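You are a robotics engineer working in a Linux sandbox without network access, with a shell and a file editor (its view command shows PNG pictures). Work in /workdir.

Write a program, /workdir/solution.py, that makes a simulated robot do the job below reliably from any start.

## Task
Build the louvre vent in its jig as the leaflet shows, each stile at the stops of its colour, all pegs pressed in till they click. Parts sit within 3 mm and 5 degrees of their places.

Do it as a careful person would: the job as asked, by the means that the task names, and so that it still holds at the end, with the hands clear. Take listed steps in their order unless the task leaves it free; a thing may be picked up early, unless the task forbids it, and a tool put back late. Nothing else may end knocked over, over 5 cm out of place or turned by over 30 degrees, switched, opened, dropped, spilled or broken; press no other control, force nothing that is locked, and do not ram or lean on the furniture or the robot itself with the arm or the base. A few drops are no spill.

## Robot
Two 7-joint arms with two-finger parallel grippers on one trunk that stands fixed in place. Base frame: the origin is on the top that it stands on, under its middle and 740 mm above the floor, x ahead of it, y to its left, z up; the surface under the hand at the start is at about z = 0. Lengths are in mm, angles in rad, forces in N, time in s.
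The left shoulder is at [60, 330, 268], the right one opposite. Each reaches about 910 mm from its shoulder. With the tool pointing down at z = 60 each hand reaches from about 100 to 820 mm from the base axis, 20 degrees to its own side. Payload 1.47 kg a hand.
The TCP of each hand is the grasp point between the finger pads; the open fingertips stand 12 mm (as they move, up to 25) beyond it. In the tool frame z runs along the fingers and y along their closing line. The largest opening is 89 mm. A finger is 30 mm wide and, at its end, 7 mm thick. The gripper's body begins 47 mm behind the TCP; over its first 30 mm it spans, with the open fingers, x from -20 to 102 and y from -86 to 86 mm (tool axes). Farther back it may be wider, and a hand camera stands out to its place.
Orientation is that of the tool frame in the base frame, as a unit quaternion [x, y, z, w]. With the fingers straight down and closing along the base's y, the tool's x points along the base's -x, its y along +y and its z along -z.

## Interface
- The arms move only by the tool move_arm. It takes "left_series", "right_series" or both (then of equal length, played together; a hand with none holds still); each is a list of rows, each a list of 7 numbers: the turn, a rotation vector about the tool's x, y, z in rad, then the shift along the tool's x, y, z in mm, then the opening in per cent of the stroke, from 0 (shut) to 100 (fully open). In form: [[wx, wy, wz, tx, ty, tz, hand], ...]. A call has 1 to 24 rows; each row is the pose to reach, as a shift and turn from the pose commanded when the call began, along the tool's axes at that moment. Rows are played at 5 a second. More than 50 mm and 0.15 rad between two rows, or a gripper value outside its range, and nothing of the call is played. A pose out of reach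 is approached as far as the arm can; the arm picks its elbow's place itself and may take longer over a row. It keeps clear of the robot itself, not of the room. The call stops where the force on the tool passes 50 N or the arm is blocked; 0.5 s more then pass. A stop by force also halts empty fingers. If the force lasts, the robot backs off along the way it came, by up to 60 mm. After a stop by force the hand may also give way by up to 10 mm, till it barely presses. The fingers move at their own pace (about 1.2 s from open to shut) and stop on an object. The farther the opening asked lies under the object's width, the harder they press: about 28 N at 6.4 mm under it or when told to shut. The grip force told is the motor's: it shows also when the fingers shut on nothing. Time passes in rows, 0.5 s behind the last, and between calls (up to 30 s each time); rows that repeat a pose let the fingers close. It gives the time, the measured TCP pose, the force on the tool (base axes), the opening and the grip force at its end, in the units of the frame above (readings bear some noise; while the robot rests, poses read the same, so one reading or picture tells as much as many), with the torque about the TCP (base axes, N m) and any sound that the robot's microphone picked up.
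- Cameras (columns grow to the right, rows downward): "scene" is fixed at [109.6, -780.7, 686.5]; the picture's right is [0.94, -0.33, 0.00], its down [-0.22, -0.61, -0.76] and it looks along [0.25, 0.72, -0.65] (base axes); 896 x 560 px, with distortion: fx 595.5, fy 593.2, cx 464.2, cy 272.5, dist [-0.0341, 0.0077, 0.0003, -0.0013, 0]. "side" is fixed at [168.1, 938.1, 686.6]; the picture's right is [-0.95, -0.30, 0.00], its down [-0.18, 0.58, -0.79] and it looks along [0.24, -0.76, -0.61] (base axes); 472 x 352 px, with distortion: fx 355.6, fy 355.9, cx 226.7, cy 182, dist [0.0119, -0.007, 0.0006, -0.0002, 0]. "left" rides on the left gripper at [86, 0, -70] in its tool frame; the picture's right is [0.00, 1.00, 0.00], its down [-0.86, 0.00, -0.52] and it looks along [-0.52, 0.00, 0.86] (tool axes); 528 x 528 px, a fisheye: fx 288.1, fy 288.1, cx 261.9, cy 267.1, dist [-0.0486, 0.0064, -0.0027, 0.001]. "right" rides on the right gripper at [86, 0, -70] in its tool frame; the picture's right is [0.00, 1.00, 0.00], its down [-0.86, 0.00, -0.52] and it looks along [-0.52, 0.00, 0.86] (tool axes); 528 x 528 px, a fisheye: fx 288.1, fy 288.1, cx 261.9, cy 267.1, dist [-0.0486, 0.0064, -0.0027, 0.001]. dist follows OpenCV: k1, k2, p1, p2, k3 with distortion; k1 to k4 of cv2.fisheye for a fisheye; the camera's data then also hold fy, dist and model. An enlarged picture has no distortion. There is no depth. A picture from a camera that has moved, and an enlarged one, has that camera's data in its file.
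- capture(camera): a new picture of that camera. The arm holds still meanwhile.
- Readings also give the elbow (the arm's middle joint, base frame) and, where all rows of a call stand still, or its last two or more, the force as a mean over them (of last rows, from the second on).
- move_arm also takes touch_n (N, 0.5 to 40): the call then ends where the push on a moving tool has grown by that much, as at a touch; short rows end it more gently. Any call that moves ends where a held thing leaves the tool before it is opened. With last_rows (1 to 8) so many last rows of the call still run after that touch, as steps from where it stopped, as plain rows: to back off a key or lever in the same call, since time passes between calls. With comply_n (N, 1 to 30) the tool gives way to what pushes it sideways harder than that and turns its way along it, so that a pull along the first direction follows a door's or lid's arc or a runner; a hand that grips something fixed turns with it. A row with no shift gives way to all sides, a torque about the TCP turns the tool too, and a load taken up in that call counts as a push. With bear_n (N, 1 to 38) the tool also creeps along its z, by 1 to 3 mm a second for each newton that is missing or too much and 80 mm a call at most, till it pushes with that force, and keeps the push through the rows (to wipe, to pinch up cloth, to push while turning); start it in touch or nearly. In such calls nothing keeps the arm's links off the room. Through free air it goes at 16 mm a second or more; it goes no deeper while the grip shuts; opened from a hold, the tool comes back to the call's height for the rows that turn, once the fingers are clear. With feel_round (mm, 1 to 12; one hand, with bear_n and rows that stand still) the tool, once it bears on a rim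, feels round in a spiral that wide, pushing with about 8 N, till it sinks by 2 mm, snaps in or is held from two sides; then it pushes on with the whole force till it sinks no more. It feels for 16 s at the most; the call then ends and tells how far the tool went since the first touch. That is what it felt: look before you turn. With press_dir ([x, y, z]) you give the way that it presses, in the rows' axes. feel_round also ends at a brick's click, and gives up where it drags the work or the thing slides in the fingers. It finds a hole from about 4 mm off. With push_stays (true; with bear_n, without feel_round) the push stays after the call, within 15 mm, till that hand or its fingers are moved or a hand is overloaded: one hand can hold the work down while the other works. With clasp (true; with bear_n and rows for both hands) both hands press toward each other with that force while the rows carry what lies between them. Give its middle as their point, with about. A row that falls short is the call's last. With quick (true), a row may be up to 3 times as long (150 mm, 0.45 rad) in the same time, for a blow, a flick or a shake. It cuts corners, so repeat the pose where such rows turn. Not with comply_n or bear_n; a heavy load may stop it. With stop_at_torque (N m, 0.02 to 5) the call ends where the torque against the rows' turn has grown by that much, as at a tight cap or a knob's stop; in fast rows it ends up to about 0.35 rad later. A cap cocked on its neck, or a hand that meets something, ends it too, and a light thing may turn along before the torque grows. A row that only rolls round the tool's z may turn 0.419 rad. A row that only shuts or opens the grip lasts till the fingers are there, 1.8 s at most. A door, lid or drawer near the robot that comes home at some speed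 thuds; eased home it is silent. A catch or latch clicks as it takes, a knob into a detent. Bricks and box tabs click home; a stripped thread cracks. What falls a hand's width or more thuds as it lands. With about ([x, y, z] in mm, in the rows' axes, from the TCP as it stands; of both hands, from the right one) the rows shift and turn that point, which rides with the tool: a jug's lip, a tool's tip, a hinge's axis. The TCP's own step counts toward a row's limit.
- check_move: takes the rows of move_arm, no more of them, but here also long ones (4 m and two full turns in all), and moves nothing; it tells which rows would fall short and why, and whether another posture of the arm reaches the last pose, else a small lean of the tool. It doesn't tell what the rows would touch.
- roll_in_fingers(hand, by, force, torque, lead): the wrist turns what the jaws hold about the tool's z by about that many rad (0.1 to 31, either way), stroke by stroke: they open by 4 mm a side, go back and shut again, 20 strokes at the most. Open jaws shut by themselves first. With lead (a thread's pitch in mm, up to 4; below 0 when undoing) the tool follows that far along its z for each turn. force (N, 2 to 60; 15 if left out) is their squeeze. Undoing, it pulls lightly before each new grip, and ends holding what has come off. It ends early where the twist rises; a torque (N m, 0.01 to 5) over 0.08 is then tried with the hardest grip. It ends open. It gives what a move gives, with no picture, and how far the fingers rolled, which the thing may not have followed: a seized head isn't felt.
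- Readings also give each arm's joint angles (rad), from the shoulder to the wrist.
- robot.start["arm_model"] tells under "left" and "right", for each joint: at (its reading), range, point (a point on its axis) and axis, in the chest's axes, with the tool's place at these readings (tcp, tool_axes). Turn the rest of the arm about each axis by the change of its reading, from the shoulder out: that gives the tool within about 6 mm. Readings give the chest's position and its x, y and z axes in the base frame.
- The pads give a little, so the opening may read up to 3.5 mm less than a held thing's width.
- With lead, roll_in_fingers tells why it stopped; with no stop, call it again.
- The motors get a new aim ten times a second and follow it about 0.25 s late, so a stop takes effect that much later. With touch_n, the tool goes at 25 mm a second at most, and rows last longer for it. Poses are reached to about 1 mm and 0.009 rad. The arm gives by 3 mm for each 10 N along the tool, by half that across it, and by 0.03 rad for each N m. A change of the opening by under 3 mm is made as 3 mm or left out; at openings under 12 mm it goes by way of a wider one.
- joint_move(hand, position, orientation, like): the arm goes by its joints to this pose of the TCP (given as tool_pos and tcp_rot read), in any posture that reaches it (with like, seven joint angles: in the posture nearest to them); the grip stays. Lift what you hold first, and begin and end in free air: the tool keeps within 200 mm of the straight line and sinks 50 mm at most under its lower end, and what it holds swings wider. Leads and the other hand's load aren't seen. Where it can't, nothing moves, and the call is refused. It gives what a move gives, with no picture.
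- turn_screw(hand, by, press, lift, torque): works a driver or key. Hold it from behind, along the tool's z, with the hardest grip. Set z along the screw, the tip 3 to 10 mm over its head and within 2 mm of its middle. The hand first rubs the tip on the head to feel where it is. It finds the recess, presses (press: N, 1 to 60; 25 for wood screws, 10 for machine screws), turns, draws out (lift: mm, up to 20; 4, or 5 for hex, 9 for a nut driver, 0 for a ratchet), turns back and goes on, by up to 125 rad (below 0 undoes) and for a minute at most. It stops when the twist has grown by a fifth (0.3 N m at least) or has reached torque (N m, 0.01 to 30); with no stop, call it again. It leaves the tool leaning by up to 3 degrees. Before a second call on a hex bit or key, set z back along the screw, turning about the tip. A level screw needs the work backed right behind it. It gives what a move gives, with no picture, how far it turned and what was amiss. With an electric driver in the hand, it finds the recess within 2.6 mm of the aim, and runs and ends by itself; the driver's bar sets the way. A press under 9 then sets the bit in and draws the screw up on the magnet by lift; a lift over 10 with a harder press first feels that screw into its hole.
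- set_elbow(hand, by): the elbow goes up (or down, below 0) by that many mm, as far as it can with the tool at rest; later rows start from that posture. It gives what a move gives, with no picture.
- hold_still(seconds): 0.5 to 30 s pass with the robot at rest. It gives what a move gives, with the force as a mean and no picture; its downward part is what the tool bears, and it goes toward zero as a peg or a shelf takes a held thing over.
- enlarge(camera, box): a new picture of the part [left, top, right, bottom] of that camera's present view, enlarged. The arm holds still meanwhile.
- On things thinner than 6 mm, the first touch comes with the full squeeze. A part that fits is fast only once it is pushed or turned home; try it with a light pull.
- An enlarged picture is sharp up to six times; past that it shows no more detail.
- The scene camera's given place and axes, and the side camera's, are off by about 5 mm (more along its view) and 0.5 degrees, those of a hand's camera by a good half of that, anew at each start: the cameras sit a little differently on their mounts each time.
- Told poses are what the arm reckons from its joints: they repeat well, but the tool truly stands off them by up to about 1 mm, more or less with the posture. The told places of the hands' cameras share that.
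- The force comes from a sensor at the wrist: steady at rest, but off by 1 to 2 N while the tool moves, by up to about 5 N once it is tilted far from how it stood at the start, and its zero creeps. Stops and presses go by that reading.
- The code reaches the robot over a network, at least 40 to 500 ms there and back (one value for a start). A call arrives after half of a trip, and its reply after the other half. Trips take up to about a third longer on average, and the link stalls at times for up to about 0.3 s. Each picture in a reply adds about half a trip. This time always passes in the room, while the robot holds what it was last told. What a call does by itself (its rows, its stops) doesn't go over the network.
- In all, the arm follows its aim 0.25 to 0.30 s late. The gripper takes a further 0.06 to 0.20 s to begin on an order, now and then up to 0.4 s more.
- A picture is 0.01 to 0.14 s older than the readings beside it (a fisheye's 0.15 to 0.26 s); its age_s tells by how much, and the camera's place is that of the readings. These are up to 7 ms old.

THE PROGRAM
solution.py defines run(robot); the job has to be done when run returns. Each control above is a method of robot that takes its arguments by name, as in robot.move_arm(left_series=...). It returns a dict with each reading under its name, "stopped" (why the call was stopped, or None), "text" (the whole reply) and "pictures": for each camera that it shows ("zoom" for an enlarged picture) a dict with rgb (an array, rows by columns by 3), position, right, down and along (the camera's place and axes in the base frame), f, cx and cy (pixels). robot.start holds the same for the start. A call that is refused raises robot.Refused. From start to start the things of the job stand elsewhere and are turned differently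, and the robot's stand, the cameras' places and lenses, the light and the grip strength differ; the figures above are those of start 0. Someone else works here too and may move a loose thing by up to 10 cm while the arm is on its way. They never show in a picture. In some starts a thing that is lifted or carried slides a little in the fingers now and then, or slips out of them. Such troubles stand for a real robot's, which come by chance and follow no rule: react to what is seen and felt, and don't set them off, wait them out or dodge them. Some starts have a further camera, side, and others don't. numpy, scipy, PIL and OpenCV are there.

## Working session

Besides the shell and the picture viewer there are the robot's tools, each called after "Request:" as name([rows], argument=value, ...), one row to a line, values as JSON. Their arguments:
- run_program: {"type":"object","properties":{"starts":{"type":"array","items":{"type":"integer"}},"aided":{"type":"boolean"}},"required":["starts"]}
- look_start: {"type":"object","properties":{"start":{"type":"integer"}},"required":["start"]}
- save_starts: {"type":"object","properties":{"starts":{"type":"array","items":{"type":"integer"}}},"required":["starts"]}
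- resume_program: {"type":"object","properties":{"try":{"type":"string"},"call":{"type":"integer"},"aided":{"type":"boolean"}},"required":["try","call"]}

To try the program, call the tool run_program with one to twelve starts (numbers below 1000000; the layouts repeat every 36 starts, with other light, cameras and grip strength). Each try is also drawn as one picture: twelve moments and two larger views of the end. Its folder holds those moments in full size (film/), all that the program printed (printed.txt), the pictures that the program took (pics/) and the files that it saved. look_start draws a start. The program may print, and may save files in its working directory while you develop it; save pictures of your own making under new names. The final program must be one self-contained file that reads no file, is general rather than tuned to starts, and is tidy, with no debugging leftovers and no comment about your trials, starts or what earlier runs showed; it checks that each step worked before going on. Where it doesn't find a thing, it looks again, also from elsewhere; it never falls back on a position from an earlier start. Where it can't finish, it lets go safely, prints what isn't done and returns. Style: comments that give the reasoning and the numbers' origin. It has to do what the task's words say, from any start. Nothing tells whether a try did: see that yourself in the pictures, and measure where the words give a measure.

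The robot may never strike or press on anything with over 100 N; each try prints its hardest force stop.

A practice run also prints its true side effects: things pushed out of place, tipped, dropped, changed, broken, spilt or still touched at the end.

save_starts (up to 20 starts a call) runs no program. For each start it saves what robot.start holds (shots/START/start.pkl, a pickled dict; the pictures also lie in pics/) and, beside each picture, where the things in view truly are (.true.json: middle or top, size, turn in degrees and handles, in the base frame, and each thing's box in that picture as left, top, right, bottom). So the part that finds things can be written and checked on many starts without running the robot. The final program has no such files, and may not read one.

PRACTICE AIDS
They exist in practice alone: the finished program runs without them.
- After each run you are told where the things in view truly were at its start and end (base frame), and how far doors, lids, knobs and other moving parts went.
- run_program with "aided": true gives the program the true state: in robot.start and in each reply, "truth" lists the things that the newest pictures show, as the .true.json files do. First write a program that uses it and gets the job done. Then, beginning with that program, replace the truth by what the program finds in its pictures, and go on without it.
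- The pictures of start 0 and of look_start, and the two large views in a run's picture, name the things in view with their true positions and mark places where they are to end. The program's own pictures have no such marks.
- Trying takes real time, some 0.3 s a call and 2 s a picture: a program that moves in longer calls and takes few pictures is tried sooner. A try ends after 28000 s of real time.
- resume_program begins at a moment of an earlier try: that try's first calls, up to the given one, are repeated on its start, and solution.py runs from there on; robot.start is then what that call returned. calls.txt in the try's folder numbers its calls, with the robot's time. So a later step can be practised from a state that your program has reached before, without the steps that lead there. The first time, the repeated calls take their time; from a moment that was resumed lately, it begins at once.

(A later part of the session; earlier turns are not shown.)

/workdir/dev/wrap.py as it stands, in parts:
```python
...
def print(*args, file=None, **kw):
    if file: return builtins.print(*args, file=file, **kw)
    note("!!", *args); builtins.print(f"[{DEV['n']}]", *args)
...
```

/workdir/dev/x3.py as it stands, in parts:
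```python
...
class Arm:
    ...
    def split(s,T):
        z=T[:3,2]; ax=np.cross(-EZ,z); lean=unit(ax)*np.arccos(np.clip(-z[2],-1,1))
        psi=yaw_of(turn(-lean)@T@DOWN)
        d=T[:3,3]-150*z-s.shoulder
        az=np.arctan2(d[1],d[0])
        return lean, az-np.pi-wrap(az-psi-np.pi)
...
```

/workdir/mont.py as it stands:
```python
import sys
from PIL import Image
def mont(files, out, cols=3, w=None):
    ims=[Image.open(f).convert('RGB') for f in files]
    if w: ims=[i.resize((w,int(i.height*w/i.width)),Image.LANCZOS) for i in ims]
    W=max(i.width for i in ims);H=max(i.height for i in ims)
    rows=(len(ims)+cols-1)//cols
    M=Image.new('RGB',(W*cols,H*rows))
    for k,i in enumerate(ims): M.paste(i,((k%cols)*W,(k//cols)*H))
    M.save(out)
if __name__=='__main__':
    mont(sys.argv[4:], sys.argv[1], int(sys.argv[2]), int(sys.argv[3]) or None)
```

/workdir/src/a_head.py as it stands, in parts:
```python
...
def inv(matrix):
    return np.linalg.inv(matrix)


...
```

```bash
cd /workdir; cat > solution.py <<'EOF'
import numpy as np
np.set_printoptions(precision=1, suppress=True, linewidth=200)
def run(robot):
    def tell(tag, r):
        side = SIDE
        p = np.array(r[side+'_tool_pos'])
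        near = sorted([t for t in r.get('truth') or [] if 'centre' in t and 'slat' in t['name']], key=lambda t: np.linalg.norm(t['centre']-p))[:1]
        print(tag, p, np.array(r[side+'_force']), r['stopped'], list(r['pictures']), [{k:(np.array(v) if k!='name' else v) for k,v in t.items() if k in ('centre','axes','turn','turn_deg')} for t in near])
    SIDE = min(('left','right'), key=lambda s: robot.start[s+'_tool_pos'][2])
    tell('start', robot.start)
    r = robot.capture(camera=SIDE); print([t for t in r['truth'] if 'slat' in t['name']][0].keys())
    r = robot.move_arm(**{SIDE+'_series': [[0,0,0,0,0,0,0]]*2}); tell('still', r)
    r = robot.capture(camera=SIDE); print([(np.array(t['centre'])) for t in r['truth'] if 'slat' in t['name']])
    r = robot.move_arm(**{SIDE+'_series': [[0,0,0,0,0,0,0]]*8}, bear_n=8, comply_n=1); tell('bear', r)
    r = robot.capture(camera=SIDE); print([(np.array(t['centre'])) for t in r['truth'] if 'slat' in t['name']])
EOF
```

```text
(no output)
```

Request:
resume_program(try="018_start3", call=203, aided=true)

```text
start 3: the program ran to its end; ended at 304 s after 5 calls; force stops 0; side effects: louvre slat is still touched; picture: runs/019_start3/film.png
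truly, at the start (base frame, mm): red-marked stile middle [291.0, -184.0, 20.0], turned 5.0 degrees; lapped rail middle [350.0, -323.0, 20.0], turned -99.0 degrees; cover bead middle [338.0, 400.0, 6.0], turned -179.0 degrees; blue-marked stile middle [288.0, -258.0, 20.0], turned 0.0 degrees; lapped rail middle [396.0, -431.0, 20.0], turned 110.0 degrees; cover bead middle [266.0, 521.0, 6.0], turned -139.0 degrees; louvre slat middle [272.0, 333.0, 30.0], turned 69.0 degrees; louvre slat middle [268.0, 303.0, 30.0], turned 69.0 degrees; louvre slat middle [265.0, 273.0, 30.0], turned 69.0 degrees; louvre slat middle [261.0, 243.0, 30.0], turned 69.0 degrees; louvre slat middle [257.0, 213.0, 30.0], turned 69.0 degrees; corner peg middle [422.0, 331.0, 35.0], turned -90.0 degrees; button peg middle [596.0, 294.0, 6.0], turned 56.0 degrees; corner peg middle [422.0, 297.0, 35.0], turned -90.0 degrees; button peg middle [543.0, 301.0, 6.0], turned -48.0 degrees; corner peg middle [422.0, 263.0, 35.0], turned -90.0 degrees
truly, at the end (base frame, mm): red-marked stile middle [223.0, 16.0, 32.0], turned -90.0 degrees; lapped rail middle [350.0, -323.0, 20.0], turned -99.0 degrees; cover bead middle [338.0, 400.0, 6.0], turned -179.0 degrees; blue-marked stile middle [407.0, 15.0, 33.0], turned -90.0 degrees; lapped rail middle [396.0, -431.0, 20.0], turned 110.0 degrees; cover bead middle [266.0, 521.0, 6.0], turned -139.0 degrees; louvre slat middle [272.0, 329.0, 30.0], turned -95.0 degrees; louvre slat middle [268.0, 299.0, 30.0], turned -97.0 degrees; louvre slat middle [316.0, 5.0, 45.0], turned 68.0 degrees; louvre slat middle [315.0, 51.0, 34.0], turned 89.0 degrees; louvre slat middle [315.0, 87.0, 34.0], turned 89.0 degrees; corner peg middle [422.0, 331.0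, 35.0], turned -90.0 degrees; button peg middle [596.0, 294.0, 6.0], turned 56.0 degrees; corner peg middle [422.0, 297.0, 35.0], turned -90.0 degrees; button peg middle [543.0, 301.0, 6.0], turned -48.0 degrees; corner peg middle [422.0, 263.0, 35.0], turned -90.0 degrees
start [305.7  -9.8  58.8] [-0.9 -0.5 -0.4] stopped in row 12 (right hand): the force on the tool changed by as much as was asked; the commanded pose now lies on the row's line, as far along as the tool got [] [{'centre': array([316.,   4.,  45.])}]
dict_keys(['name', 'centre', 'size', 'yaw', 'tilt', 'foot_top_z'])
still [305.7  -9.7  58.8] [-1.4  1.5  0.5] None [] [{'centre': array([316.,   4.,  45.])}]
[array([272., 329.,  30.]), array([268., 299.,  30.]), array([316.,   4.,  45.]), array([315.,  51.,  34.]), array([315.,  87.,  34.])]
bear [305.5  -9.4  58.6] [ 0.8 -4.2  3. ] None [] [{'centre': array([316.,   5.,  45.])}]
[array([272., 329.,  30.]), array([268., 299.,  30.]), array([316.,   5.,  45.]), array([315.,  51.,  34.]), array([315.,  87.,  34.])]
```

```bash
cd /workdir/runs; python3 - <<'EOF'
import re,glob
import numpy as np
for d in sorted(glob.glob('018_start*')):
    log={int(l.split()[0]):l for l in open(d+'/log.txt') if l.split()[0].isdigit()}
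    step=''
    for l in open(d+'/notes.txt'):
        if '=====' in l: step=l.split('=====')[1].strip()
        m=re.match(r'\[(\d+)\] in <(.*)>',l)
        if m and 'slat' in step:
            n=int(m[1]); out=[]
            for k in (n-2,n-1,n):
                v=re.findall(r'\[([-\d. e]+)\]',log[k])
                f=np.array(v[1].split(),float); 
                out.append(np.array([f[0],(f[1]+f[2])*.707,(f[2]-f[1])*.707]).round(1))
            z=float(m[2].split()[-1].strip(']'))
            if z<20: print(d[4:],n,log[n].split()[2][0],'FAIL' if z>5 else 'ok  ',*out,m[2])
EOF
sed -n 185,235p ../src/b0_shape.py
```

```text
start0 157 r ok   [ 0.7 -0.5  0.4] [0.2 3.2 2.2] [1.1 0.3 1.6] [ 0.1 -0.5 -0.3] [1.4 0.1 1.9]
    stile.rectangle(-101.5, 101.5, -16, 16, 40)
    stile.rectangle(-132, 132, -16, 16, 0)
    stile.solid(-101.5, 101.5, -16, 16, 0, 40)
    stile.solid(-132, 132, -16, 16, 0, 20)
    stile.rectangle(-30, 30, -2 * grooved, -12 * grooved, 40)
    stile.patch(colour, -25, 25, -6 * grooved, -8 * grooved, 40)
    stile.flanks("brown", 110, 16, 4, 14)
    for a in (-1, 1):
        stile.rectangle(101.5 * a, 132 * a, -16, 16, 20)
        stile.hole(BUTTON_Y * a, 0, 40, 3.55)
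        stile.hole(RAIL_Y * a, 0, 20, 5.15)
        stile.patch("brown", 66 * a, 96 * a, -10 * grooved, 2 * grooved, 40)
        for b in (-16, 16):
            stile.line((132 * a, b, 0), (132 * a, b, 20))
            stile.line((101.5 * a, b, 20), (101.5 * a, b, 40))
    down, across = unit(np.array([[-1.0, 0, -1], [1, 0, -1]]))
    for k in range(-2, 3):
        mouth = np.array([k * GROOVE_PITCH + GROOVE_MOUTH, 16 * grooved, 40])
        lips = [mouth + a * GROOVE_WIDTH / 2 ** 0.5 * EX for a in (-1, 1)]
        ends = [mouth + GROOVE_LENGTH * down + a * GROOVE_WIDTH / 2 * across for a in (-1, 1)]
        floor = -8 * grooved * EY
        stile.line(lips[0] + floor, lips[1] + floor, 2)
        for lip, end in zip(lips, ends):
            stile.line(lip, lip + floor, 2)
            stile.line(lip, end, 4)
    return stile


def make_rail():
    rail = Shape("rail", symmetric=True)
    rail.cuboid(-107, 107, -15, 15, 20, 40)
    rail.cuboid(-74.6, 74.6, -15, 15, 0, 20)
    # The two halves are of one piece: no edge runs between them.
    real = (rail.points[:, 2] != 20) | (np.abs(rail.points[:, 0]) > 74.5)
    rail.points, rail.tangents = rail.points[real], rail.tangents[real]
    rail.flanks("brown", 68, 15, 6, 26)
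    for a in (-1, 1):
        rail.hole(STILE_X * a, 0, 40, 5.15)
        rail.patch("brown", 5 * a, 78 * a, -8, 8, 40)
    return rail


def make_bead():
    bead = Shape("cover bead", symmetric=True)
    bead.cuboid(-100, 100, -16, 16, 0, 12)
    bead.patch("brown", -40, 40, -9, 9, 12)
    for a in (-1, 1):
        bead.hole(BUTTON_Y * a, 0, 12, 3.8)
        bead.patch("brown", 66 * a, 94 * a, -9, 9, 12)
    return bead
Traceback (most recent call last):
  File "<stdin>", line 15, in <module>
ValueError: could not convert string to float: ''
```

```bash
cd /workdir/runs; cat > ../dev/slatf.py <<'EOF'
import re,glob,sys
import numpy as np
for d in sorted(glob.glob('/workdir/runs/'+sys.argv[1]+'_start*')):
    log={int(l.split()[0]):l for l in open(d+'/log.txt') if l.split()[0].isdigit()}
    step=''
    for l in open(d+'/notes.txt'):
        if '=====' in l: step=l.split('=====')[1].strip()
        m=re.match(r'\[(\d+)\] in <(.*)>',l)
        if m and 'slat' in step:
            n=int(m[1]); out=[]
            for k in range(n-int(sys.argv[2])+1,n+1):
                v=re.findall(r'\[([-\d. e]+)\]',log[k])
                if len(v)<2: continue
                f=np.array(v[1].split(),float); 
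                out.append('%5.1f%5.1f%5.1f |'%(f[0],(f[1]+f[2])*.707,(f[2]-f[1])*.707))
            z=float(m[2].split()[-1].strip(']').split('[')[-1])
            if z<20: print(d[-2:],n,log[n].split()[2][0],'FAIL' if z>5 else 'ok  ',*out,m[2])
EOF
python3 ../dev/slatf.py 018 3; grep -n -A14 "def make_slat" ../src/b0_shape.py
```

```text
t0 157 r ok     0.7 -0.5  0.4 |   0.2  3.2  2.2 |   1.1  0.3  1.6 | [ 0.1 -0.5 -0.3] [1.4 0.1 1.9]Traceback (most recent call last):
  File "/workdir/runs/../dev/slatf.py", line 16, in <module>
    z=float(m[2].split()[-1].strip(']').split('[')[-1])
ValueError: could not convert string to float: ''
```

```bash
cd /workdir/runs; sed -i "s/z=float(m\[2\].*/z=float(m[2].replace('[',' ').replace(']',' ').split()[-1])/" ../dev/slatf.py; python3 ../dev/slatf.py 018 3; grep -n -A12 "def make_slat" ../src/b0_shape.py
```

```text
t0 157 r ok     0.7 -0.5  0.4 |   0.2  3.2  2.2 |   1.1  0.3  1.6 | [ 0.1 -0.5 -0.3] [1.4 0.1 1.9]
t0 178 r ok     0.3 -0.3  1.0 |   0.4  2.2  1.8 |  -2.1  0.3 11.5 | [-0.1 -0.4 -0.1] [ 0.  -0.2  0. ]
t0 199 r ok     0.0  0.1  1.1 |   0.8  0.6  1.0 |  -0.3 -1.9  9.4 | [ 0.2 -0.6  0.1] [ 0.5 -0.2  0.3]
t0 220 r ok    -0.6  0.4  0.8 |  -0.8  2.3  2.9 |  -1.4  0.4  9.8 | [ 0.1 -0.3  0. ] [ 0.6  0.1 -0.3]
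t0 241 r ok    -1.6 -0.5  1.9 |  -0.6  2.3  2.3 |  -1.5  0.4  9.6 | [ 0.1 -0.2 -0. ] [ 0.8 -0.3 -0.2]
t1 145 l ok    -0.1 -0.6  0.0 |   0.4  1.6  0.1 |  -0.2  1.1  5.2 | [ 0.1  0.4 -0. ] [ 0.4  0.2 -0.5]
t1 166 l ok     0.0 -0.4  0.1 |  -0.1  1.7  0.1 |   0.5 -0.9  5.6 | [-0.2  0.2  0.2] [0.3 0.  0.2]
t1 187 l ok    -1.3  0.1  0.2 |  -0.6  1.9  1.1 |   0.6 -1.4  5.5 | [-0.1  0.1  0.1] [ 0.7  0.1 -0. ]
t1 208 l FAIL   0.0 -0.3  0.3 |  -3.2  6.2  7.0 |  -1.4  7.4 16.5 | [0.  0.1 0.1] [0.2 2.  7.5]
t1 316 r FAIL   0.3  0.1 -0.4 |   0.1  2.8  1.4 |   0.8  1.1  0.6 | [ 0.2 -0.7  0.8] [1.1 2.5 7.4]
t2 153 r ok    -0.8  0.2 -0.1 |  -2.1  3.0  1.2 |  -2.6  2.1 10.1 | [ 0.2  0.1 -0. ] [-0.   0.5 -0.5]
t2 174 r ok    -1.2 -0.3  0.3 |  -1.9  3.5  1.8 |  -4.1  1.7 10.3 | [ 0.1 -0.3 -0. ] [ 0.3 -0.   0. ]
t2 195 r ok    -1.1  0.1  0.4 |  -2.4  3.0  2.0 |  -3.7  1.4  9.3 | [ 0.1 -0.1  0.1] [-0.2  0.1 -0.3]
t2 216 r ok    -1.2 -0.3  0.0 |  -3.4  3.6  2.9 |  -0.4  0.7  1.1 | [-0.  -0.2  0. ] [-0.1  0.4  0.1]
t2 247 r ok    -2.7  0.1  0.6 |  -1.2  2.5  1.3 |  -2.8  1.3 10.5 | [0.3 0.  0. ] [ 0.8 -0.  -0.1]
t3 161 r ok    -0.3 -0.6  0.4 |   0.4  3.0  1.3 |  -2.7  1.6 10.7 | [ 0.  -0.  -0.1] [ 0.2 -0.3 -0.3]
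t3 182 r ok    -1.4 -0.4  0.4 |  -0.7  2.1  1.6 |  -0.7 -0.3  7.6 | [ 0.1 -0.1  0.1] [0.5 0.4 0.1]
t3 203 r FAIL  -0.7 -0.6  0.5 |  -5.9  3.4  7.1 |  -0.9 -0.6  0.1 | [0.1 0.6 0.1] [ 0.4  0.5 10.2]
t4 147 l ok     0.6  0.0  1.1 |   0.2  2.5  2.2 |   0.7  0.6  5.4 | [-0.4 -0.1 -0.1] [ 0.8  0.  -0.4]
t4 168 l ok    -0.8  0.1  1.4 |  -0.9  4.1  3.4 |  -0.9  2.2  6.6 | [-0.1 -0.2 -0.1] [ 0.5 -0.   0.1]
t4 189 l ok    -0.8  0.4  1.6 |  -1.8  2.6  3.6 |  -0.3  0.0  5.9 | [-0.1 -0.2 -0. ] [ 0.3 -0.  -0.2]
t4 210 l FAIL   0.4  0.0  1.6 |  -3.0  5.0  8.1 |  -1.4  3.5  1.6 | [ 0.2  0.4 -0.2] [-1.2  0.4  6.8]
t5 161 r FAIL   1.0  0.6 -2.4 |  -2.3  4.2  2.8 |   0.2  1.2 -2.1 | [0.1 0.2 0.3] [0.5 0.5 7.8]
t5 271 l FAIL  -1.2  0.1  2.8 |   1.9  3.9  4.6 |   0.8  0.3  1.3 | [ 0.2  0.2 -0.5] [ 1.3  1.2 17.9]
t6 142 r FAIL  -0.6  0.4 -0.2 |  -4.0  3.3  4.7 |  -1.0  1.8  0.1 | [0.4 0.1 0.1] [0.6 0.3 9.1]
t6 173 l ok    -1.3 -1.2 -0.9 |  -1.6  3.9  1.6 |  -2.4  1.2  2.3 | [-0.2 -0.  -0.1] [-0.1 -0.2 -1.1]
t6 195 l ok    -1.3 -1.3 -0.8 |  -1.6  2.4  0.0 |  -2.5  0.8  4.0 | [-0.2  0.  -0.2] [-0.3 -0.2  0.5]
t6 278 l ok    -1.8 -1.7 -0.7 |  -1.4  3.0  0.6 |  -2.3 -0.2  5.7 | [-0.2  0.1  0.1] [0.3 0.4 1. ]
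```

```bash
cd /workdir; cat > solution.py <<'EOF'
import numpy as np
from scipy.spatial.transform import Rotation
np.set_printoptions(precision=1, suppress=True, linewidth=200)
def run(robot):
    side = min(('left','right'), key=lambda s: robot.start[s+'_tool_pos'][2])
    r0 = robot.start
    R = Rotation.from_quat(r0[side+'_tcp_rot']).as_matrix()
    z = -R[:,2]; x = R[:,0]*np.sign(R[0,0]); S = np.c_[x, np.cross(z,x), z]
    p0 = np.array(r0[side+'_tool_pos'])
    print('camera toward', np.sign(R[0,0]))
    def tell(tag, r):
        rot = (Rotation.from_quat(r[side+'_tcp_rot'])*Rotation.from_matrix(R).inv()).as_rotvec() @ S
        print(tag, (np.array(r[side+'_tool_pos'])-p0) @ S, np.degrees(rot).round(2), 'F', np.array(r[side+'_force']) @ S, 'T', (np.array(r[side+'_torque']) @ S*1000).round(0))
    tell('start', r0)
    for d in [(-0.7,-1.75,0),(0,-1.75,0),(0,0,-1.5),(0,0,-1.5),(0,0,-1.5),(-0.3,0,-1.5),(0,0,-1.5),(0,0,-1.5)]:
        row = [0,0,0,*(R.T @ S @ np.array(d)).tolist(),0]
        r = robot.move_arm(**{side+'_series': [row]*3}); tell(d, r)
    robot.capture(camera=side)
EOF
```

```text
(no output)
```

Request:
resume_program(try="018_start3", call=201)

```text
start 3: the program ran to its end; ended at 305 s after 9 calls; force stops 0; side effects: louvre slat is still touched; picture: runs/020_start3/film.png
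truly, at the start (base frame, mm): red-marked stile middle [291.0, -184.0, 20.0], turned 5.0 degrees; lapped rail middle [350.0, -323.0, 20.0], turned -99.0 degrees; cover bead middle [338.0, 400.0, 6.0], turned -179.0 degrees; blue-marked stile middle [288.0, -258.0, 20.0], turned 0.0 degrees; lapped rail middle [396.0, -431.0, 20.0], turned 110.0 degrees; cover bead middle [266.0, 521.0, 6.0], turned -139.0 degrees; louvre slat middle [272.0, 333.0, 30.0], turned 69.0 degrees; louvre slat middle [268.0, 303.0, 30.0], turned 69.0 degrees; louvre slat middle [265.0, 273.0, 30.0], turned 69.0 degrees; louvre slat middle [261.0, 243.0, 30.0], turned 69.0 degrees; louvre slat middle [257.0, 213.0, 30.0], turned 69.0 degrees; corner peg middle [422.0, 331.0, 35.0], turned -90.0 degrees; button peg middle [596.0, 294.0, 6.0], turned 56.0 degrees; corner peg middle [422.0, 297.0, 35.0], turned -90.0 degrees; button peg middle [543.0, 301.0, 6.0], turned -48.0 degrees; corner peg middle [422.0, 263.0, 35.0], turned -90.0 degrees
truly, at the end (base frame, mm): red-marked stile middle [224.0, 16.0, 32.0], turned -90.0 degrees; lapped rail middle [350.0, -323.0, 20.0], turned -99.0 degrees; cover bead middle [338.0, 400.0, 6.0], turned -179.0 degrees; blue-marked stile middle [407.0, 16.0, 32.0], turned -90.0 degrees; lapped rail middle [396.0, -431.0, 20.0], turned 110.0 degrees; cover bead middle [266.0, 521.0, 6.0], turned -139.0 degrees; louvre slat middle [272.0, 329.0, 30.0], turned -95.0 degrees; louvre slat middle [268.0, 299.0, 30.0], turned -97.0 degrees; louvre slat middle [315.0, -15.0, 64.0], turned 85.0 degrees; louvre slat middle [316.0, 51.0, 33.0], turned 90.0 degrees; louvre slat middle [316.0, 87.0, 33.0], turned 90.0 degrees; corner peg middle [422.0, 331.0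, 35.0], turned -90.0 degrees; button peg middle [596.0, 294.0, 6.0], turned 56.0 degrees; corner peg middle [422.0, 297.0, 35.0], turned -90.0 degrees; button peg middle [543.0, 301.0, 6.0], turned -48.0 degrees; corner peg middle [422.0, 263.0, 35.0], turned -90.0 degrees
camera toward 1.0
start [0. 0. 0.] [0. 0. 0.] F [-0.7 -0.6  0.5] T [130. -92.  35.]
(-0.7, -1.75, 0) [ 0.2 -0.7  0.1] [0.2 0.  0.4] F [-2.3  1.4  1.3] T [210. -43. 227.]
(0, -1.75, 0) [-0.5 -1.9  0.6] [ 0.3 -0.1  0.3] F [-2.3  1.8  2. ] T [250. -92. 191.]
(0, 0, -1.5) [-0.6 -2.1  0.5] [ 0.4 -0.3  0.2] F [-3.4  3.   4. ] T [ 280. -184.  156.]
(0, 0, -1.5) [-0.7 -2.1 -1.1] [ 0.4 -0.5  0.3] F [-6.3  3.7  7.2] T [ 270. -354.  156.]
(0, 0, -1.5) [-1.  -2.2 -2.2] [ 0.4 -0.5  0.3] F [-5.7  3.7  7. ] T [ 300. -269.  184.]
(-0.3, 0, -1.5) [-1.4 -2.  -3.8] [ 0.4 -0.5  0.3] F [-5.9  3.8  7.2] T [ 310. -311.  198.]
(0, 0, -1.5) [-1.5 -1.9 -5.9] [ 0.3 -0.5  0.3] F [-5.8  3.9  7.3] T [ 300. -318.  191.]
(0, 0, -1.5) [-1.7 -1.6 -6.6] [ 0.3 -0.5  0.3] F [-5.8  3.8  6.9] T [ 270. -304.  191.]
```

Request:
resume_program(try="018_start6", call=140)

```text
start 6: the program ran to its end; ended at 183 s after 9 calls; force stops 0; side effects: louvre slat is still touched; picture: runs/021_start6/film.png
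truly, at the start (base frame, mm): red-marked stile middle [345.0, -180.0, 20.0], turned -6.0 degrees; lapped rail middle [355.0, -321.0, 20.0], turned -90.0 degrees; cover bead middle [298.0, 410.0, 6.0], turned 0.0 degrees; blue-marked stile middle [310.0, -267.0, 20.0], turned 3.0 degrees; lapped rail middle [344.0, -392.0, 20.0], turned -79.0 degrees; cover bead middle [545.0, 433.0, 6.0], turned 170.0 degrees; louvre slat middle [236.0, 333.0, 30.0], turned 100.0 degrees; louvre slat middle [248.0, 306.0, 30.0], turned 100.0 degrees; louvre slat middle [261.0, 279.0, 30.0], turned 100.0 degrees; louvre slat middle [273.0, 251.0, 30.0], turned 100.0 degrees; louvre slat middle [285.0, 224.0, 30.0], turned 100.0 degrees; corner peg middle [472.0, 331.0, 35.0], turned -90.0 degrees; button peg middle [386.0, 269.0, 6.0], turned -139.0 degrees; corner peg middle [472.0, 297.0, 35.0], turned -90.0 degrees; button peg middle [614.0, 236.0, 6.0], turned -26.0 degrees; corner peg middle [472.0, 263.0, 35.0], turned -90.0 degrees
truly, at the end (base frame, mm): red-marked stile middle [274.0, 14.0, 32.0], turned -90.0 degrees; lapped rail middle [355.0, -321.0, 20.0], turned -90.0 degrees; cover bead middle [298.0, 410.0, 6.0], turned 0.0 degrees; blue-marked stile middle [456.0, 14.0, 32.0], turned -90.0 degrees; lapped rail middle [344.0, -392.0, 20.0], turned -79.0 degrees; cover bead middle [545.0, 433.0, 6.0], turned 170.0 degrees; louvre slat middle [237.0, 332.0, 30.0], turned -50.0 degrees; louvre slat middle [249.0, 304.0, 30.0], turned -51.0 degrees; louvre slat middle [262.0, 277.0, 30.0], turned -56.0 degrees; louvre slat middle [274.0, 249.0, 30.0], turned -55.0 degrees; louvre slat middle [366.0, 58.0, 60.0], turned 90.0 degrees; corner peg middle [472.0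, 331.0, 35.0], turned -90.0 degrees; button peg middle [386.0, 269.0, 6.0], turned -139.0 degrees; corner peg middle [472.0, 297.0, 35.0], turned -90.0 degrees; button peg middle [614.0, 236.0, 6.0], turned -26.0 degrees; corner peg middle [472.0, 263.0, 35.0], turned -90.0 degrees
camera toward 1.0
start [0. 0. 0.] [0. 0. 0.] F [-0.6  0.4 -0.2] T [-30. -57.  14.]
(-0.7, -1.75, 0) [-0.4 -1.6 -0. ] [-0.   0.   0.1] F [ 0.   0.4 -1.1] T [-90.  14.  -0.]
(0, -1.75, 0) [-0.3 -2.8 -0.2] [0.3 0.1 0.1] F [-1.3  2.5 -1.2] T [20. 49. -7.]
(0, 0, -1.5) [-0.4 -2.8 -0.4] [0.3 0.  0.1] F [-1.5  3.   0.7] T [50. 64. -7.]
(0, 0, -1.5) [-0.4 -2.7 -2.2] [0.3 0.  0.1] F [-1.6  3.   0.5] T [ 30.  50. -49.]
(0, 0, -1.5) [-0.3 -2.7 -4.1] [0.3 0.1 0.1] F [-0.8  3.   0. ] T [ 60.  71. -42.]
(-0.3, 0, -1.5) [-0.5 -2.7 -6.3] [ 0.3  0.1 -0. ] F [ 0.1  3.  -1.8] T [ 70.   7. -63.]
(0, 0, -1.5) [-0.5 -2.7 -7. ] [ 0.3  0.1 -0. ] F [-0.6  3.3  0.6] T [ 50.  21. -49.]
(0, 0, -1.5) [-0.4 -2.9 -9.1] [ 0.3  0.1 -0. ] F [ 1.   2.9 -0.2] T [ 10.  21. -49.]
```

```bash
cd /workdir/runs; ls 020_start3/pics | tail -3; grep -n -B1 -A10 "slat = \|SLAT = " ../src/b0_shape.py | head -50; python3 - <<'EOF'
import cv2,glob,numpy as np
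a=cv2.imread(sorted(glob.glob('/workdir/runs/020_start3/pics/*right.png'))[-1])
b=cv2.imread('/workdir/runs/018_start3/o0199_held.jpg')
a=cv2.resize(a[100:364,130:394],None,fx=3,fy=3,interpolation=cv2.INTER_CUBIC)
cv2.imwrite('/tmp/a.png',np.hstack([a,b[100:892,200:856]]))
EOF
```

```text
242_right.json
242_right.png
```

View /tmp/a.png

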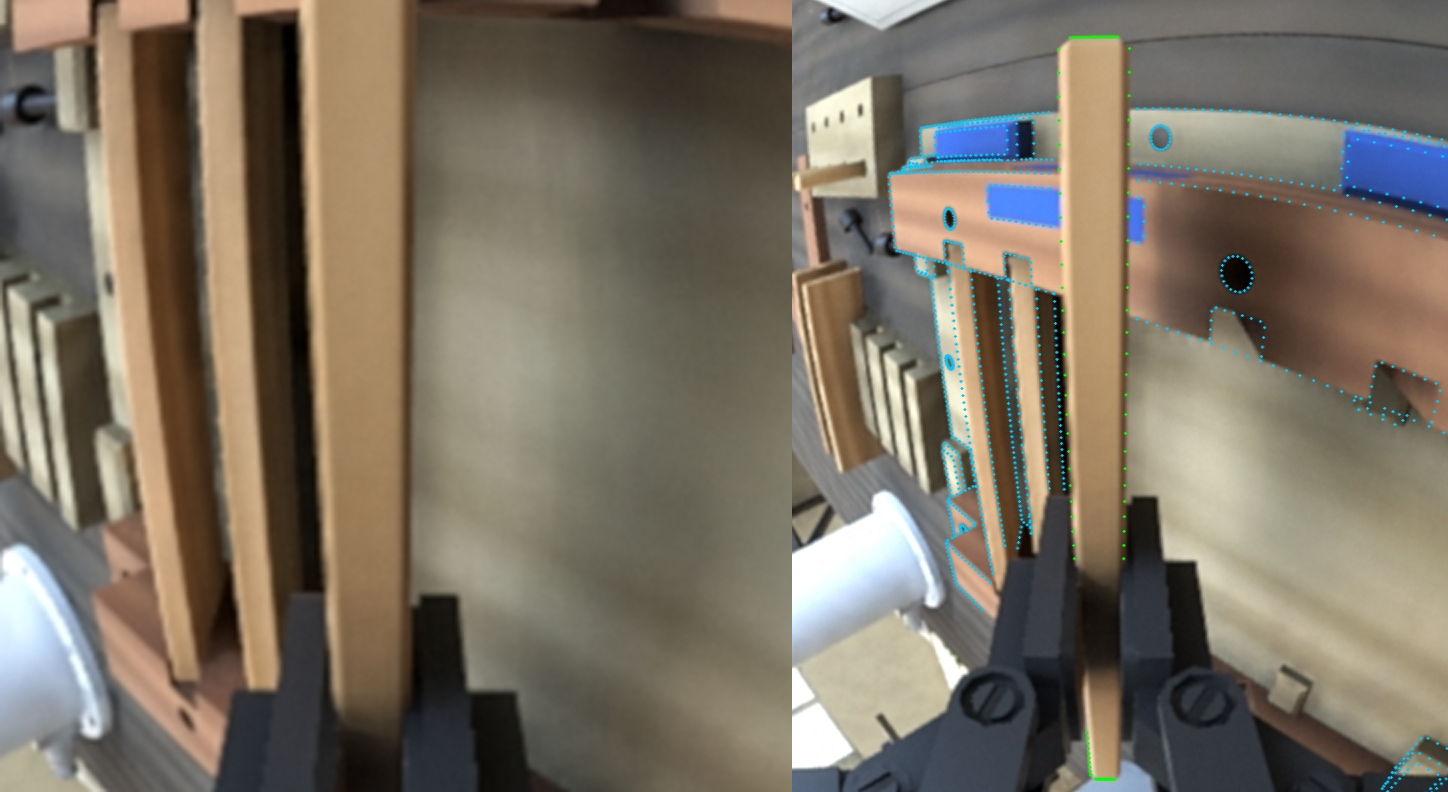

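```bash
cd /workdir; grep -n -A16 "def make_slat\|Shape(\"slat\"" src/b0_shape.py | head -40; python3 - <<'EOF'
import cv2,glob,numpy as np,json
# flat slat close-ups
fs=sorted(glob.glob('/workdir/runs/018_start5/o0*_held.jpg'))+sorted(glob.glob('/workdir/runs/018_start5/o0*_inspect.jpg'))
print([f.split('/')[-1] for f in fs])
EOF
python3 mont.py /tmp/a.png 3 1500 runs/018_start5/o0189_held.jpg runs/018_start5/o0198_inspect.jpg runs/018_start5/o0251_inspect.jpg
```

```text
['o0105_held.jpg', 'o0138_held.jpg', 'o0157_held.jpg', 'o0189_held.jpg', 'o0242_held.jpg', 'o0267_held.jpg', 'o0297_held.jpg', 'o0339_held.jpg', 'o0112_inspect.jpg', 'o0145_inspect.jpg', 'o0198_inspect.jpg', 'o0251_inspect.jpg', 'o0306_inspect.jpg']
```

View /tmp/a.png

```text
read_image /tmp/a.png failed: ret.returncode=1, ret.stderr=b'convert: the picture is 4500x1500 pixels; each side may be at most 4096\n'
```

```bash
cd /workdir; grep -n -i "slat" src/b0_shape.py; python3 mont.py /tmp/a.png 3 520 runs/018_start5/o0189_held.jpg runs/018_start5/o0198_inspect.jpg runs/018_start5/o0251_inspect.jpg
```

```text
237:class Slat(Shape):
243:        super().__init__("slat", symmetric=True)
289:JIG, RAIL, BEAD, SLAT, BLOCK = make_jig(), make_rail(), make_bead(), Slat(), make_block()
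291:RACK = Shape("rack")                        # x along the slats that stand in it
```

View /tmp/a.png

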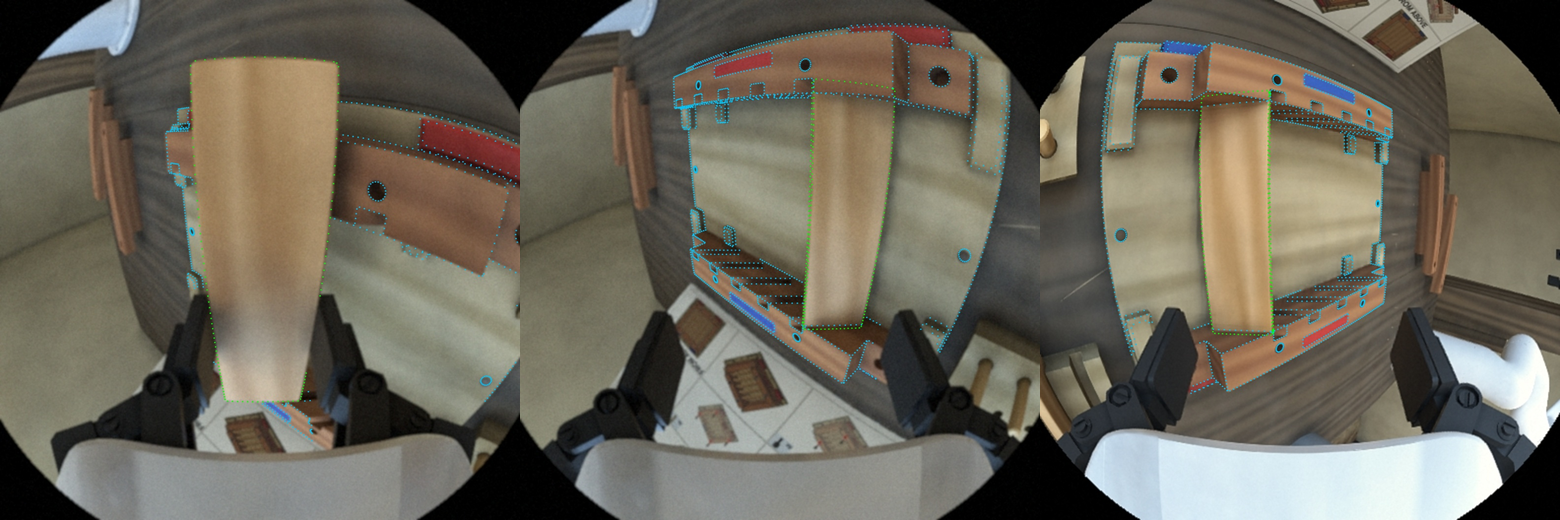

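```bash
cd /workdir; sed -n 1,150p src/b0_shape.py | grep -v "^$" | sed -n 5,140p; sed -n 237,262p src/b0_shape.py; sed -n 285,326p src/b0_shape.py
```

```text
    """A box as its middle's pose and its half sizes."""
    low, high = np.array([x0, y0, z0], float), np.array([x1, y1, z1], float)
    return pose((low + high) / 2), np.abs(high - low) / 2
def lattice(one_box, pitch):
    middle, half = one_box
    axes = [np.linspace(-size, size, int(np.ceil(2 * size / pitch)) + 1) for size in half]
    return apply(middle, np.stack(np.meshgrid(*axes), -1).reshape(-1, 3))
def distances(points, boxes):
    """How far each point is from the nearest of the boxes; below 0 inside one."""
    nearest = np.full(len(points), np.inf)
    for middle, half in boxes:
        out = np.abs(apply(inv(middle), points)) - half
        nearest = np.minimum(nearest, np.linalg.norm(np.maximum(out, 0), axis=1) + np.minimum(out.max(1), 0))
    return nearest
class Shape:
    """A rigid thing: points along its edges, patches of known colour and the boxes it fills."""
    axis = EX       # its long direction
    def __init__(self, name, symmetric=False):
        self.name = name
        self.symmetric = symmetric      # the same after half a turn about its z
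        self.points, self.tangents = np.zeros((0, 3)), np.zeros((0, 3))
        self.patches, self.boxes = [], []
    def add(self, points, tangents):
        self.points = np.vstack([self.points, points])
        self.tangents = np.vstack([self.tangents, np.broadcast_to(tangents, points.shape)])
    def line(self, start, end, pitch=3.0):
        start, end = np.array(start, float), np.array(end, float)
        count = max(2, round(np.linalg.norm(end - start) / pitch))
        self.add(start + np.outer((np.arange(count) + 0.5) / count, end - start), unit(end - start))
    def rectangle(self, x0, x1, y0, y1, z, pitch=3.0):
        corners = [(x0, y0, z), (x1, y0, z), (x1, y1, z), (x0, y1, z)]
        for start, end in zip(corners, corners[1:] + corners[:1]):
            self.line(start, end, pitch)
    def ring(self, x, y, z, radius, count=20):
        angles = np.arange(count) * 2 * np.pi / count
        out = np.c_[np.cos(angles), np.sin(angles), 0 * angles]
        self.add((x, y, z) + radius * out, np.cross(EZ, out))
    def hole(self, x, y, z, radius):
        self.ring(x, y, z, radius)
        self.patch("dark", x - 1, x + 1, y - 1, y + 1, z)
    def cuboid(self, x0, x1, y0, y1, z0, z1):
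        self.rectangle(x0, x1, y0, y1, z0)
        self.rectangle(x0, x1, y0, y1, z1)
        for x, y in itertools.product((x0, x1), (y0, y1)):
            self.line((x, y, z0), (x, y, z1))
        self.solid(x0, x1, y0, y1, z0, z1)
    def patch(self, colour, x0, x1, y0, y1, z):
        self.patches.append((colour, lattice(box(x0, x1, y0, y1, z, z), 14)))
    def flanks(self, colour, x, y, z0, z1):
        """Patches on both long sides. They show when the thing has fallen over."""
        self.patches += [(colour, lattice(box(-x, x, side, side, z0, z1), 14)) for side in (-y, y)]
    def solid(self, x0, x1, y0, y1, z0, z1):
        self.boxes.append(box(x0, x1, y0, y1, z0, z1))
    def solids(self, place, grow=0.0):
        return [(place @ middle, half + grow) for middle, half in self.boxes]
    def body(self, pitch):
        return np.vstack([lattice(one, pitch) for one in self.boxes])
    def lowest(self, place):
        return apply(place, self.body(1e4))[:, 2].min()
    def skin(self):
        """Points all over its surface, to measure distances from."""
        points = self.body(4.0 if self.radius < 170 else 10.0)
        return points[distances(points, self.boxes) > -0.01]
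    def radius(self):
        return np.linalg.norm(self.body(1e4), axis=1).max()
    def middle(self):
        corners = self.body(1e4)
        return (corners.min(0) + corners.max(0)) / 2
    def edges(self, eye):
        """The edge points, with their tangents, that an eye sees (all in the shape's frame)."""
        # The boxes are shrunk a little, or each would hide its own edges.
        shown = ~hidden(self.points, eye, self.solids(np.eye(4), -0.25))
        return self.points[shown], self.tangents[shown]
class Peg(Shape):
    """A round thing along z, from (z, radius) pairs. Its outline depends on where the eye is."""
    axis = EZ
    def __init__(self, name, profile, rims, colour):
        super().__init__(name, symmetric=True)
        self.profile = np.array(profile, float)
        self.length, self.width = self.profile[-1, 0], 2 * self.profile[:, 1].max()
        self.rims = rims
        for (z0, r0), (z1, r1) in zip(profile, profile[1:]):
            if z1 > z0:
                radius = 0.85 * max(r0, r1)     # a square post that the round one nearly covers
                self.solid(-radius, radius, -radius, radius, z0, z1)
                heights = np.arange(z0 + 2, z1 - 1, 3.0)
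                if len(heights) > 2:
                    self.patches.append((colour, np.outer(heights, EZ)))
    def lowest(self, place):
        return place[2, 3] + (self.profile @ (place[2, 2], -np.hypot(*place[2, :2]))).min()
    def edges(self, eye):
        outline = Shape(self.name)
        bearing, distance = np.arctan2(eye[1], eye[0]), max(np.hypot(eye[0], eye[1]), 1e-6)
        for (z0, r0), (z1, r1) in zip(self.profile, self.profile[1:]):
            if z1 > z0:
                # Sight lines graze a cone where its radius, carried on to the eye's level, is
                # the eye's distance from the axis times the cosine of the angle round it.
                cosine = (r0 + (r1 - r0) * (eye[2] - z0) / (z1 - z0)) / distance
                for side in (-1, 1) if abs(cosine) < 1 else ():
                    angle = bearing + side * np.arccos(cosine)
                    out = np.array([np.cos(angle), np.sin(angle), 0])
                    outline.line(r0 * out + z0 * EZ, r1 * out + z1 * EZ, 1.0)
        for z, radius in self.profile[self.rims]:
            outline.ring(0, 0, z, radius, round(5 * radius))
        rays = outline.points[:, None] + unit(eye - outline.points)[:, None] * np.arange(0.5, 50)[:, None]
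        radii = np.interp(rays[..., 2], *self.profile.T, left=0, right=0)
        shown = ~(np.hypot(rays[..., 0], rays[..., 1]) < radii - 0.2).any(1)
        return outline.points[shown], outline.tangents[shown]
# The jig's frame is the frame of the whole job: its origin is on the bench under the middle of
class Slat(Shape):
    """x along it, y through it, z across its width, from its middle. Its edges are rounded."""

    HALF, ROUNDING = np.array([82.0, 4, 22]), 1.0

    def __init__(self):
        super().__init__("slat", symmetric=True)
        self.cuboid(-82, 82, -4, 4, -22, 22)
        for x in (-82, 82):     # seen edge-on, only its ends tell where it is along and across
            self.line((x, -2.5, 22), (x, 2.5, 22), 0.25)
        for x in (-52, 0, 52):
            self.patch("pale", x - 24, x + 24, 0, 0, 22)
        self.flanks("pale", 74, 4, -15, 9)

    def edges(self, eye):
        # A rounded edge shows where the sight line grazes it, or at its middle between two
        # faces that are both in sight.
        points, tangents = super().edges(eye)
        out = np.sign(points) * (np.abs(points) > self.HALF - 1e-6)
        facing = out * (eye - points)
        grazing = np.abs(facing).sum(1, keepdims=True) - np.abs(facing)
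        normals = unit(out * np.where((facing < 0).any(1, keepdims=True), grazing, 1))
        return points + self.ROUNDING * (normals - out), tangents


def make_block():
    leaflet.solid(100, LEAFLET_FOOT, -140, 140, 0, 160)     # its prop
    return leaflet


JIG, RAIL, BEAD, SLAT, BLOCK = make_jig(), make_rail(), make_bead(), Slat(), make_block()
LEAFLET = make_leaflet()
RACK = Shape("rack")                        # x along the slats that stand in it
RACK.solid(-45, 45, -78, 78, 0, 22)
POST = Shape("post")                        # an arm's foot, or the camera's pole between them
POST.solid(-62, 62, -45, 45, 0, 340)
POST.solid(-45, 45, -62, 62, 0, 340)
RED_STILE, BLUE_STILE = make_stile("red", 1), make_stile("blue", -1)
CORNER_PEG = Peg("corner peg", [(0, 3.5), (4, 5), (53, 5), (54, 4.2)], [0, 3], "pale")
BUTTON_PEG = Peg("button peg", [(0, 2.25), (4.3, 3.3), (26, 3.3), (26, 8), (35.6, 8), (38.4, 5.1)],
                 [0, 3, 4, 5], "black")

PEG_DEPTH = {CORNER_PEG: 36.0, BUTTON_PEG: 26.0}       # how deep a peg is in once it has clicked

CAMERA_AT = np.array([86.0, 0, -70])        # a hand camera in the tool's frame
FISHEYE_RIM = 1.02                          # beyond this radius, in focal lengths, all is black
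FULL_GAP = 88.8


def fingertip(gap):
    """How far the fingertips stand beyond the TCP: they swing on 55 mm links, from 12 when open."""
    return np.sqrt(55 ** 2 - (35.5 - (FULL_GAP - gap) / 2) ** 2) - 30


def hand_boxes(gap):
    """The hand in the tool's frame: fingers (the first four boxes), links, body, camera, wrist."""
    tip, half = fingertip(gap), gap / 2
    boxes = [box(-15, 15, a * half, a * (half + 7), tip - 38, tip) for a in (-1, 1)]
    boxes += [box(-10, 10, a * half, a * (half + 14), tip - 50, tip - 11) for a in (-1, 1)]
    boxes += [box(-20, 20, a * half, a * (half + 26), -47, tip - 38) for a in (-1, 1)]
    reach = max(half + 42, 58)
    return boxes + [box(-22, 22, -reach, reach, -77, -46), box(-42, 42, -62, 62, -160, -68),
                    box(38, 104, -23, 23, -122, -45), box(-72, -39, -30, 30, -150, -78),
                    box(-55, 55, -55, 55, -300, -160)]


def finger_corners(gap):
    return np.vstack([lattice(one, 1e4) for one in hand_boxes(gap)[:2]])
```

```bash
cd /workdir; sed -n 60,159p src/c_vision.py
```

```text
def hidden(points, eye, boxes):
    """Which points have one of the boxes (pose, half sizes) between them and the eye."""
    behind = np.zeros(points.shape[:-1], bool)
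    for box, half in boxes:
        start, end = apply(inv(box), points), apply(inv(box), eye)
        way = end - start
        way[np.abs(way) < 1e-9] = 1e-9
        low, high = (-half - start) / way, (half - start) / way
        enter, leave = np.minimum(low, high).max(-1), np.maximum(low, high).min(-1)
        behind |= (enter < leave) & (leave > 0) & (enter < 1)
    return behind


def edge_candidates(view, pixels, tangents, reach):
    """For each pixel, the three strongest edges across its tangent: offsets and strengths."""
    normals = tangents[:, ::-1] * (1, -1)
    across = np.arange(-np.ceil(reach) - 3, np.ceil(reach) + 3.1, 0.5)
    grid = (pixels[:, None, None] + across[None, :, None, None] * normals[:, None, None]
            + np.arange(-2, 2.1)[None, None, :, None] * tangents[:, None, None])
    profile = view.sample(view.log, grid).mean(2)
    slope = np.linalg.norm(ndimage.gaussian_filter1d(profile, 1.6, axis=1, order=1), axis=2) * 2
    before, here, after = slope[:, 4:-6], slope[:, 5:-5], slope[:, 6:-4]
    peaks = np.where((here >= before) & (here > after), here, 0)
    offsets = across[5:-5] + 0.25 * (before - after) / np.minimum(before - 2 * here + after, -1e-9)
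    best = np.argsort(-peaks, axis=1)[:, :3]
    peaks = np.take_along_axis(peaks, best, 1)
    offsets = np.where(peaks > 0, np.take_along_axis(offsets, best, 1), 0)
    # Wood grain and noise stay under 0.02 a pixel; true edges mostly reach 0.06 and more.
    return normals, offsets, peaks ** 2 / (peaks ** 2 + 0.04 ** 2)


def drawn_edges(view, shape, place, others):
    """The shape's edge points that the view shows: the points, their pixels and tangents."""
    points, tangents = shape.edges(apply(inv(place), view.eye))
    world = apply(place, points)
    pixels = view.pixels(world)
    along = view.pixels(apply(place, points + 0.1 * tangents)) - pixels
    scale = view.focal[0] / np.linalg.norm(world - view.eye, axis=1)
    keep = (view.sees(world) & ~hidden(world, view.eye, others)
            & (np.linalg.norm(along, axis=1) > 0.03 * scale))
    return points[keep], pixels[keep], unit(along[keep]), scale[keep], np.abs(tangents[keep] @ shape.axis) > 0.9


def fit(views, shape, guess, spread, reach=3.0, others=()):
    """Pose of a shape, and the share of its visible edges that were found (0 to 1).

    spread is how far the pose may be off the guess (three turns and three shifts in the shape's
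    axes), reach how far from the drawn edges to look (mm). The pull narrows round by round, so
    that a strong edge nearby draws the shape in at first, but does not bias the result.
    """
    spread = np.maximum(np.asarray(spread, float), 1e-6)
    steps = np.array([1e-4] * 3 + [1e-2] * 3)
    six = np.zeros(6)
    for narrow in (1.0, 0.5, 0.2, 0.0):
        found, lengthwise = [], []
        for view in views:
            points, pixels, tangents, scale, along = drawn_edges(view, shape, guess @ from_six(six), others)
            if len(points):
                lengthwise.append(along)
                width = np.maximum(0.6 * reach * narrow * scale, 0.9)
                normals, offsets, strengths = edge_candidates(view, pixels, tangents, 2.5 * width.max())
                levels = (pixels * normals).sum(1)[:, None] + offsets
                found.append((view, points, normals, levels, strengths, width[:, None]))
        if sum(len(entry[1]) for entry in found) < 12:
            return guess, 0.0
        for _ in range(5):
            matrix, vector, marks = np.diag(spread ** -2.0), -six / spread ** 2, []
            places = [guess @ from_six(six + step) for step in (0 * six, *np.diag(steps))]
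            for view, points, normals, levels, strengths, width in found:
                back = inv(view.frame)
                drawn = np.array([(view.project(apply(back @ place, points)) * normals).sum(1)
                                  for place in places])
                slopes = (drawn[1:] - drawn[0]).T / steps
                misses = levels - drawn[0][:, None]
                pulls = strengths * np.exp(-0.5 * (misses / width) ** 2)
                miss = np.take_along_axis(misses, pulls.argmax(1)[:, None], 1)[:, 0]
                weight = pulls.max(1) / width[:, 0] ** 2
                matrix += slopes.T @ (slopes * weight[:, None])
                vector += slopes.T @ (miss * weight)
                marks.append(pulls.max(1))
            six = six + np.linalg.solve(matrix, vector)
    # A bar that has slid along itself still has its long edges, so its cross edges count as much.
    marks, lengthwise = np.concatenate(marks), np.concatenate(lengthwise)
    groups = [group for group in (marks[lengthwise], marks[~lengthwise]) if len(group) > 5]
    return guess @ from_six(six), np.mean([group.mean() for group in groups])


def best_fit(views, shape, guesses, spread, reach, others=(), enough=0.8):
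    """The best fit from several guesses. The earlier ones are likelier, so a later one has to be
    clearly better, and is not even tried once a fit is good enough."""
    best = None
    for guess in guesses:
        result = fit(views, shape, guess, spread, reach, others)
        if best is None or result[1] > best[1] + 0.03:
            best = result
        if best[1] > enough:
            break
    return best
```

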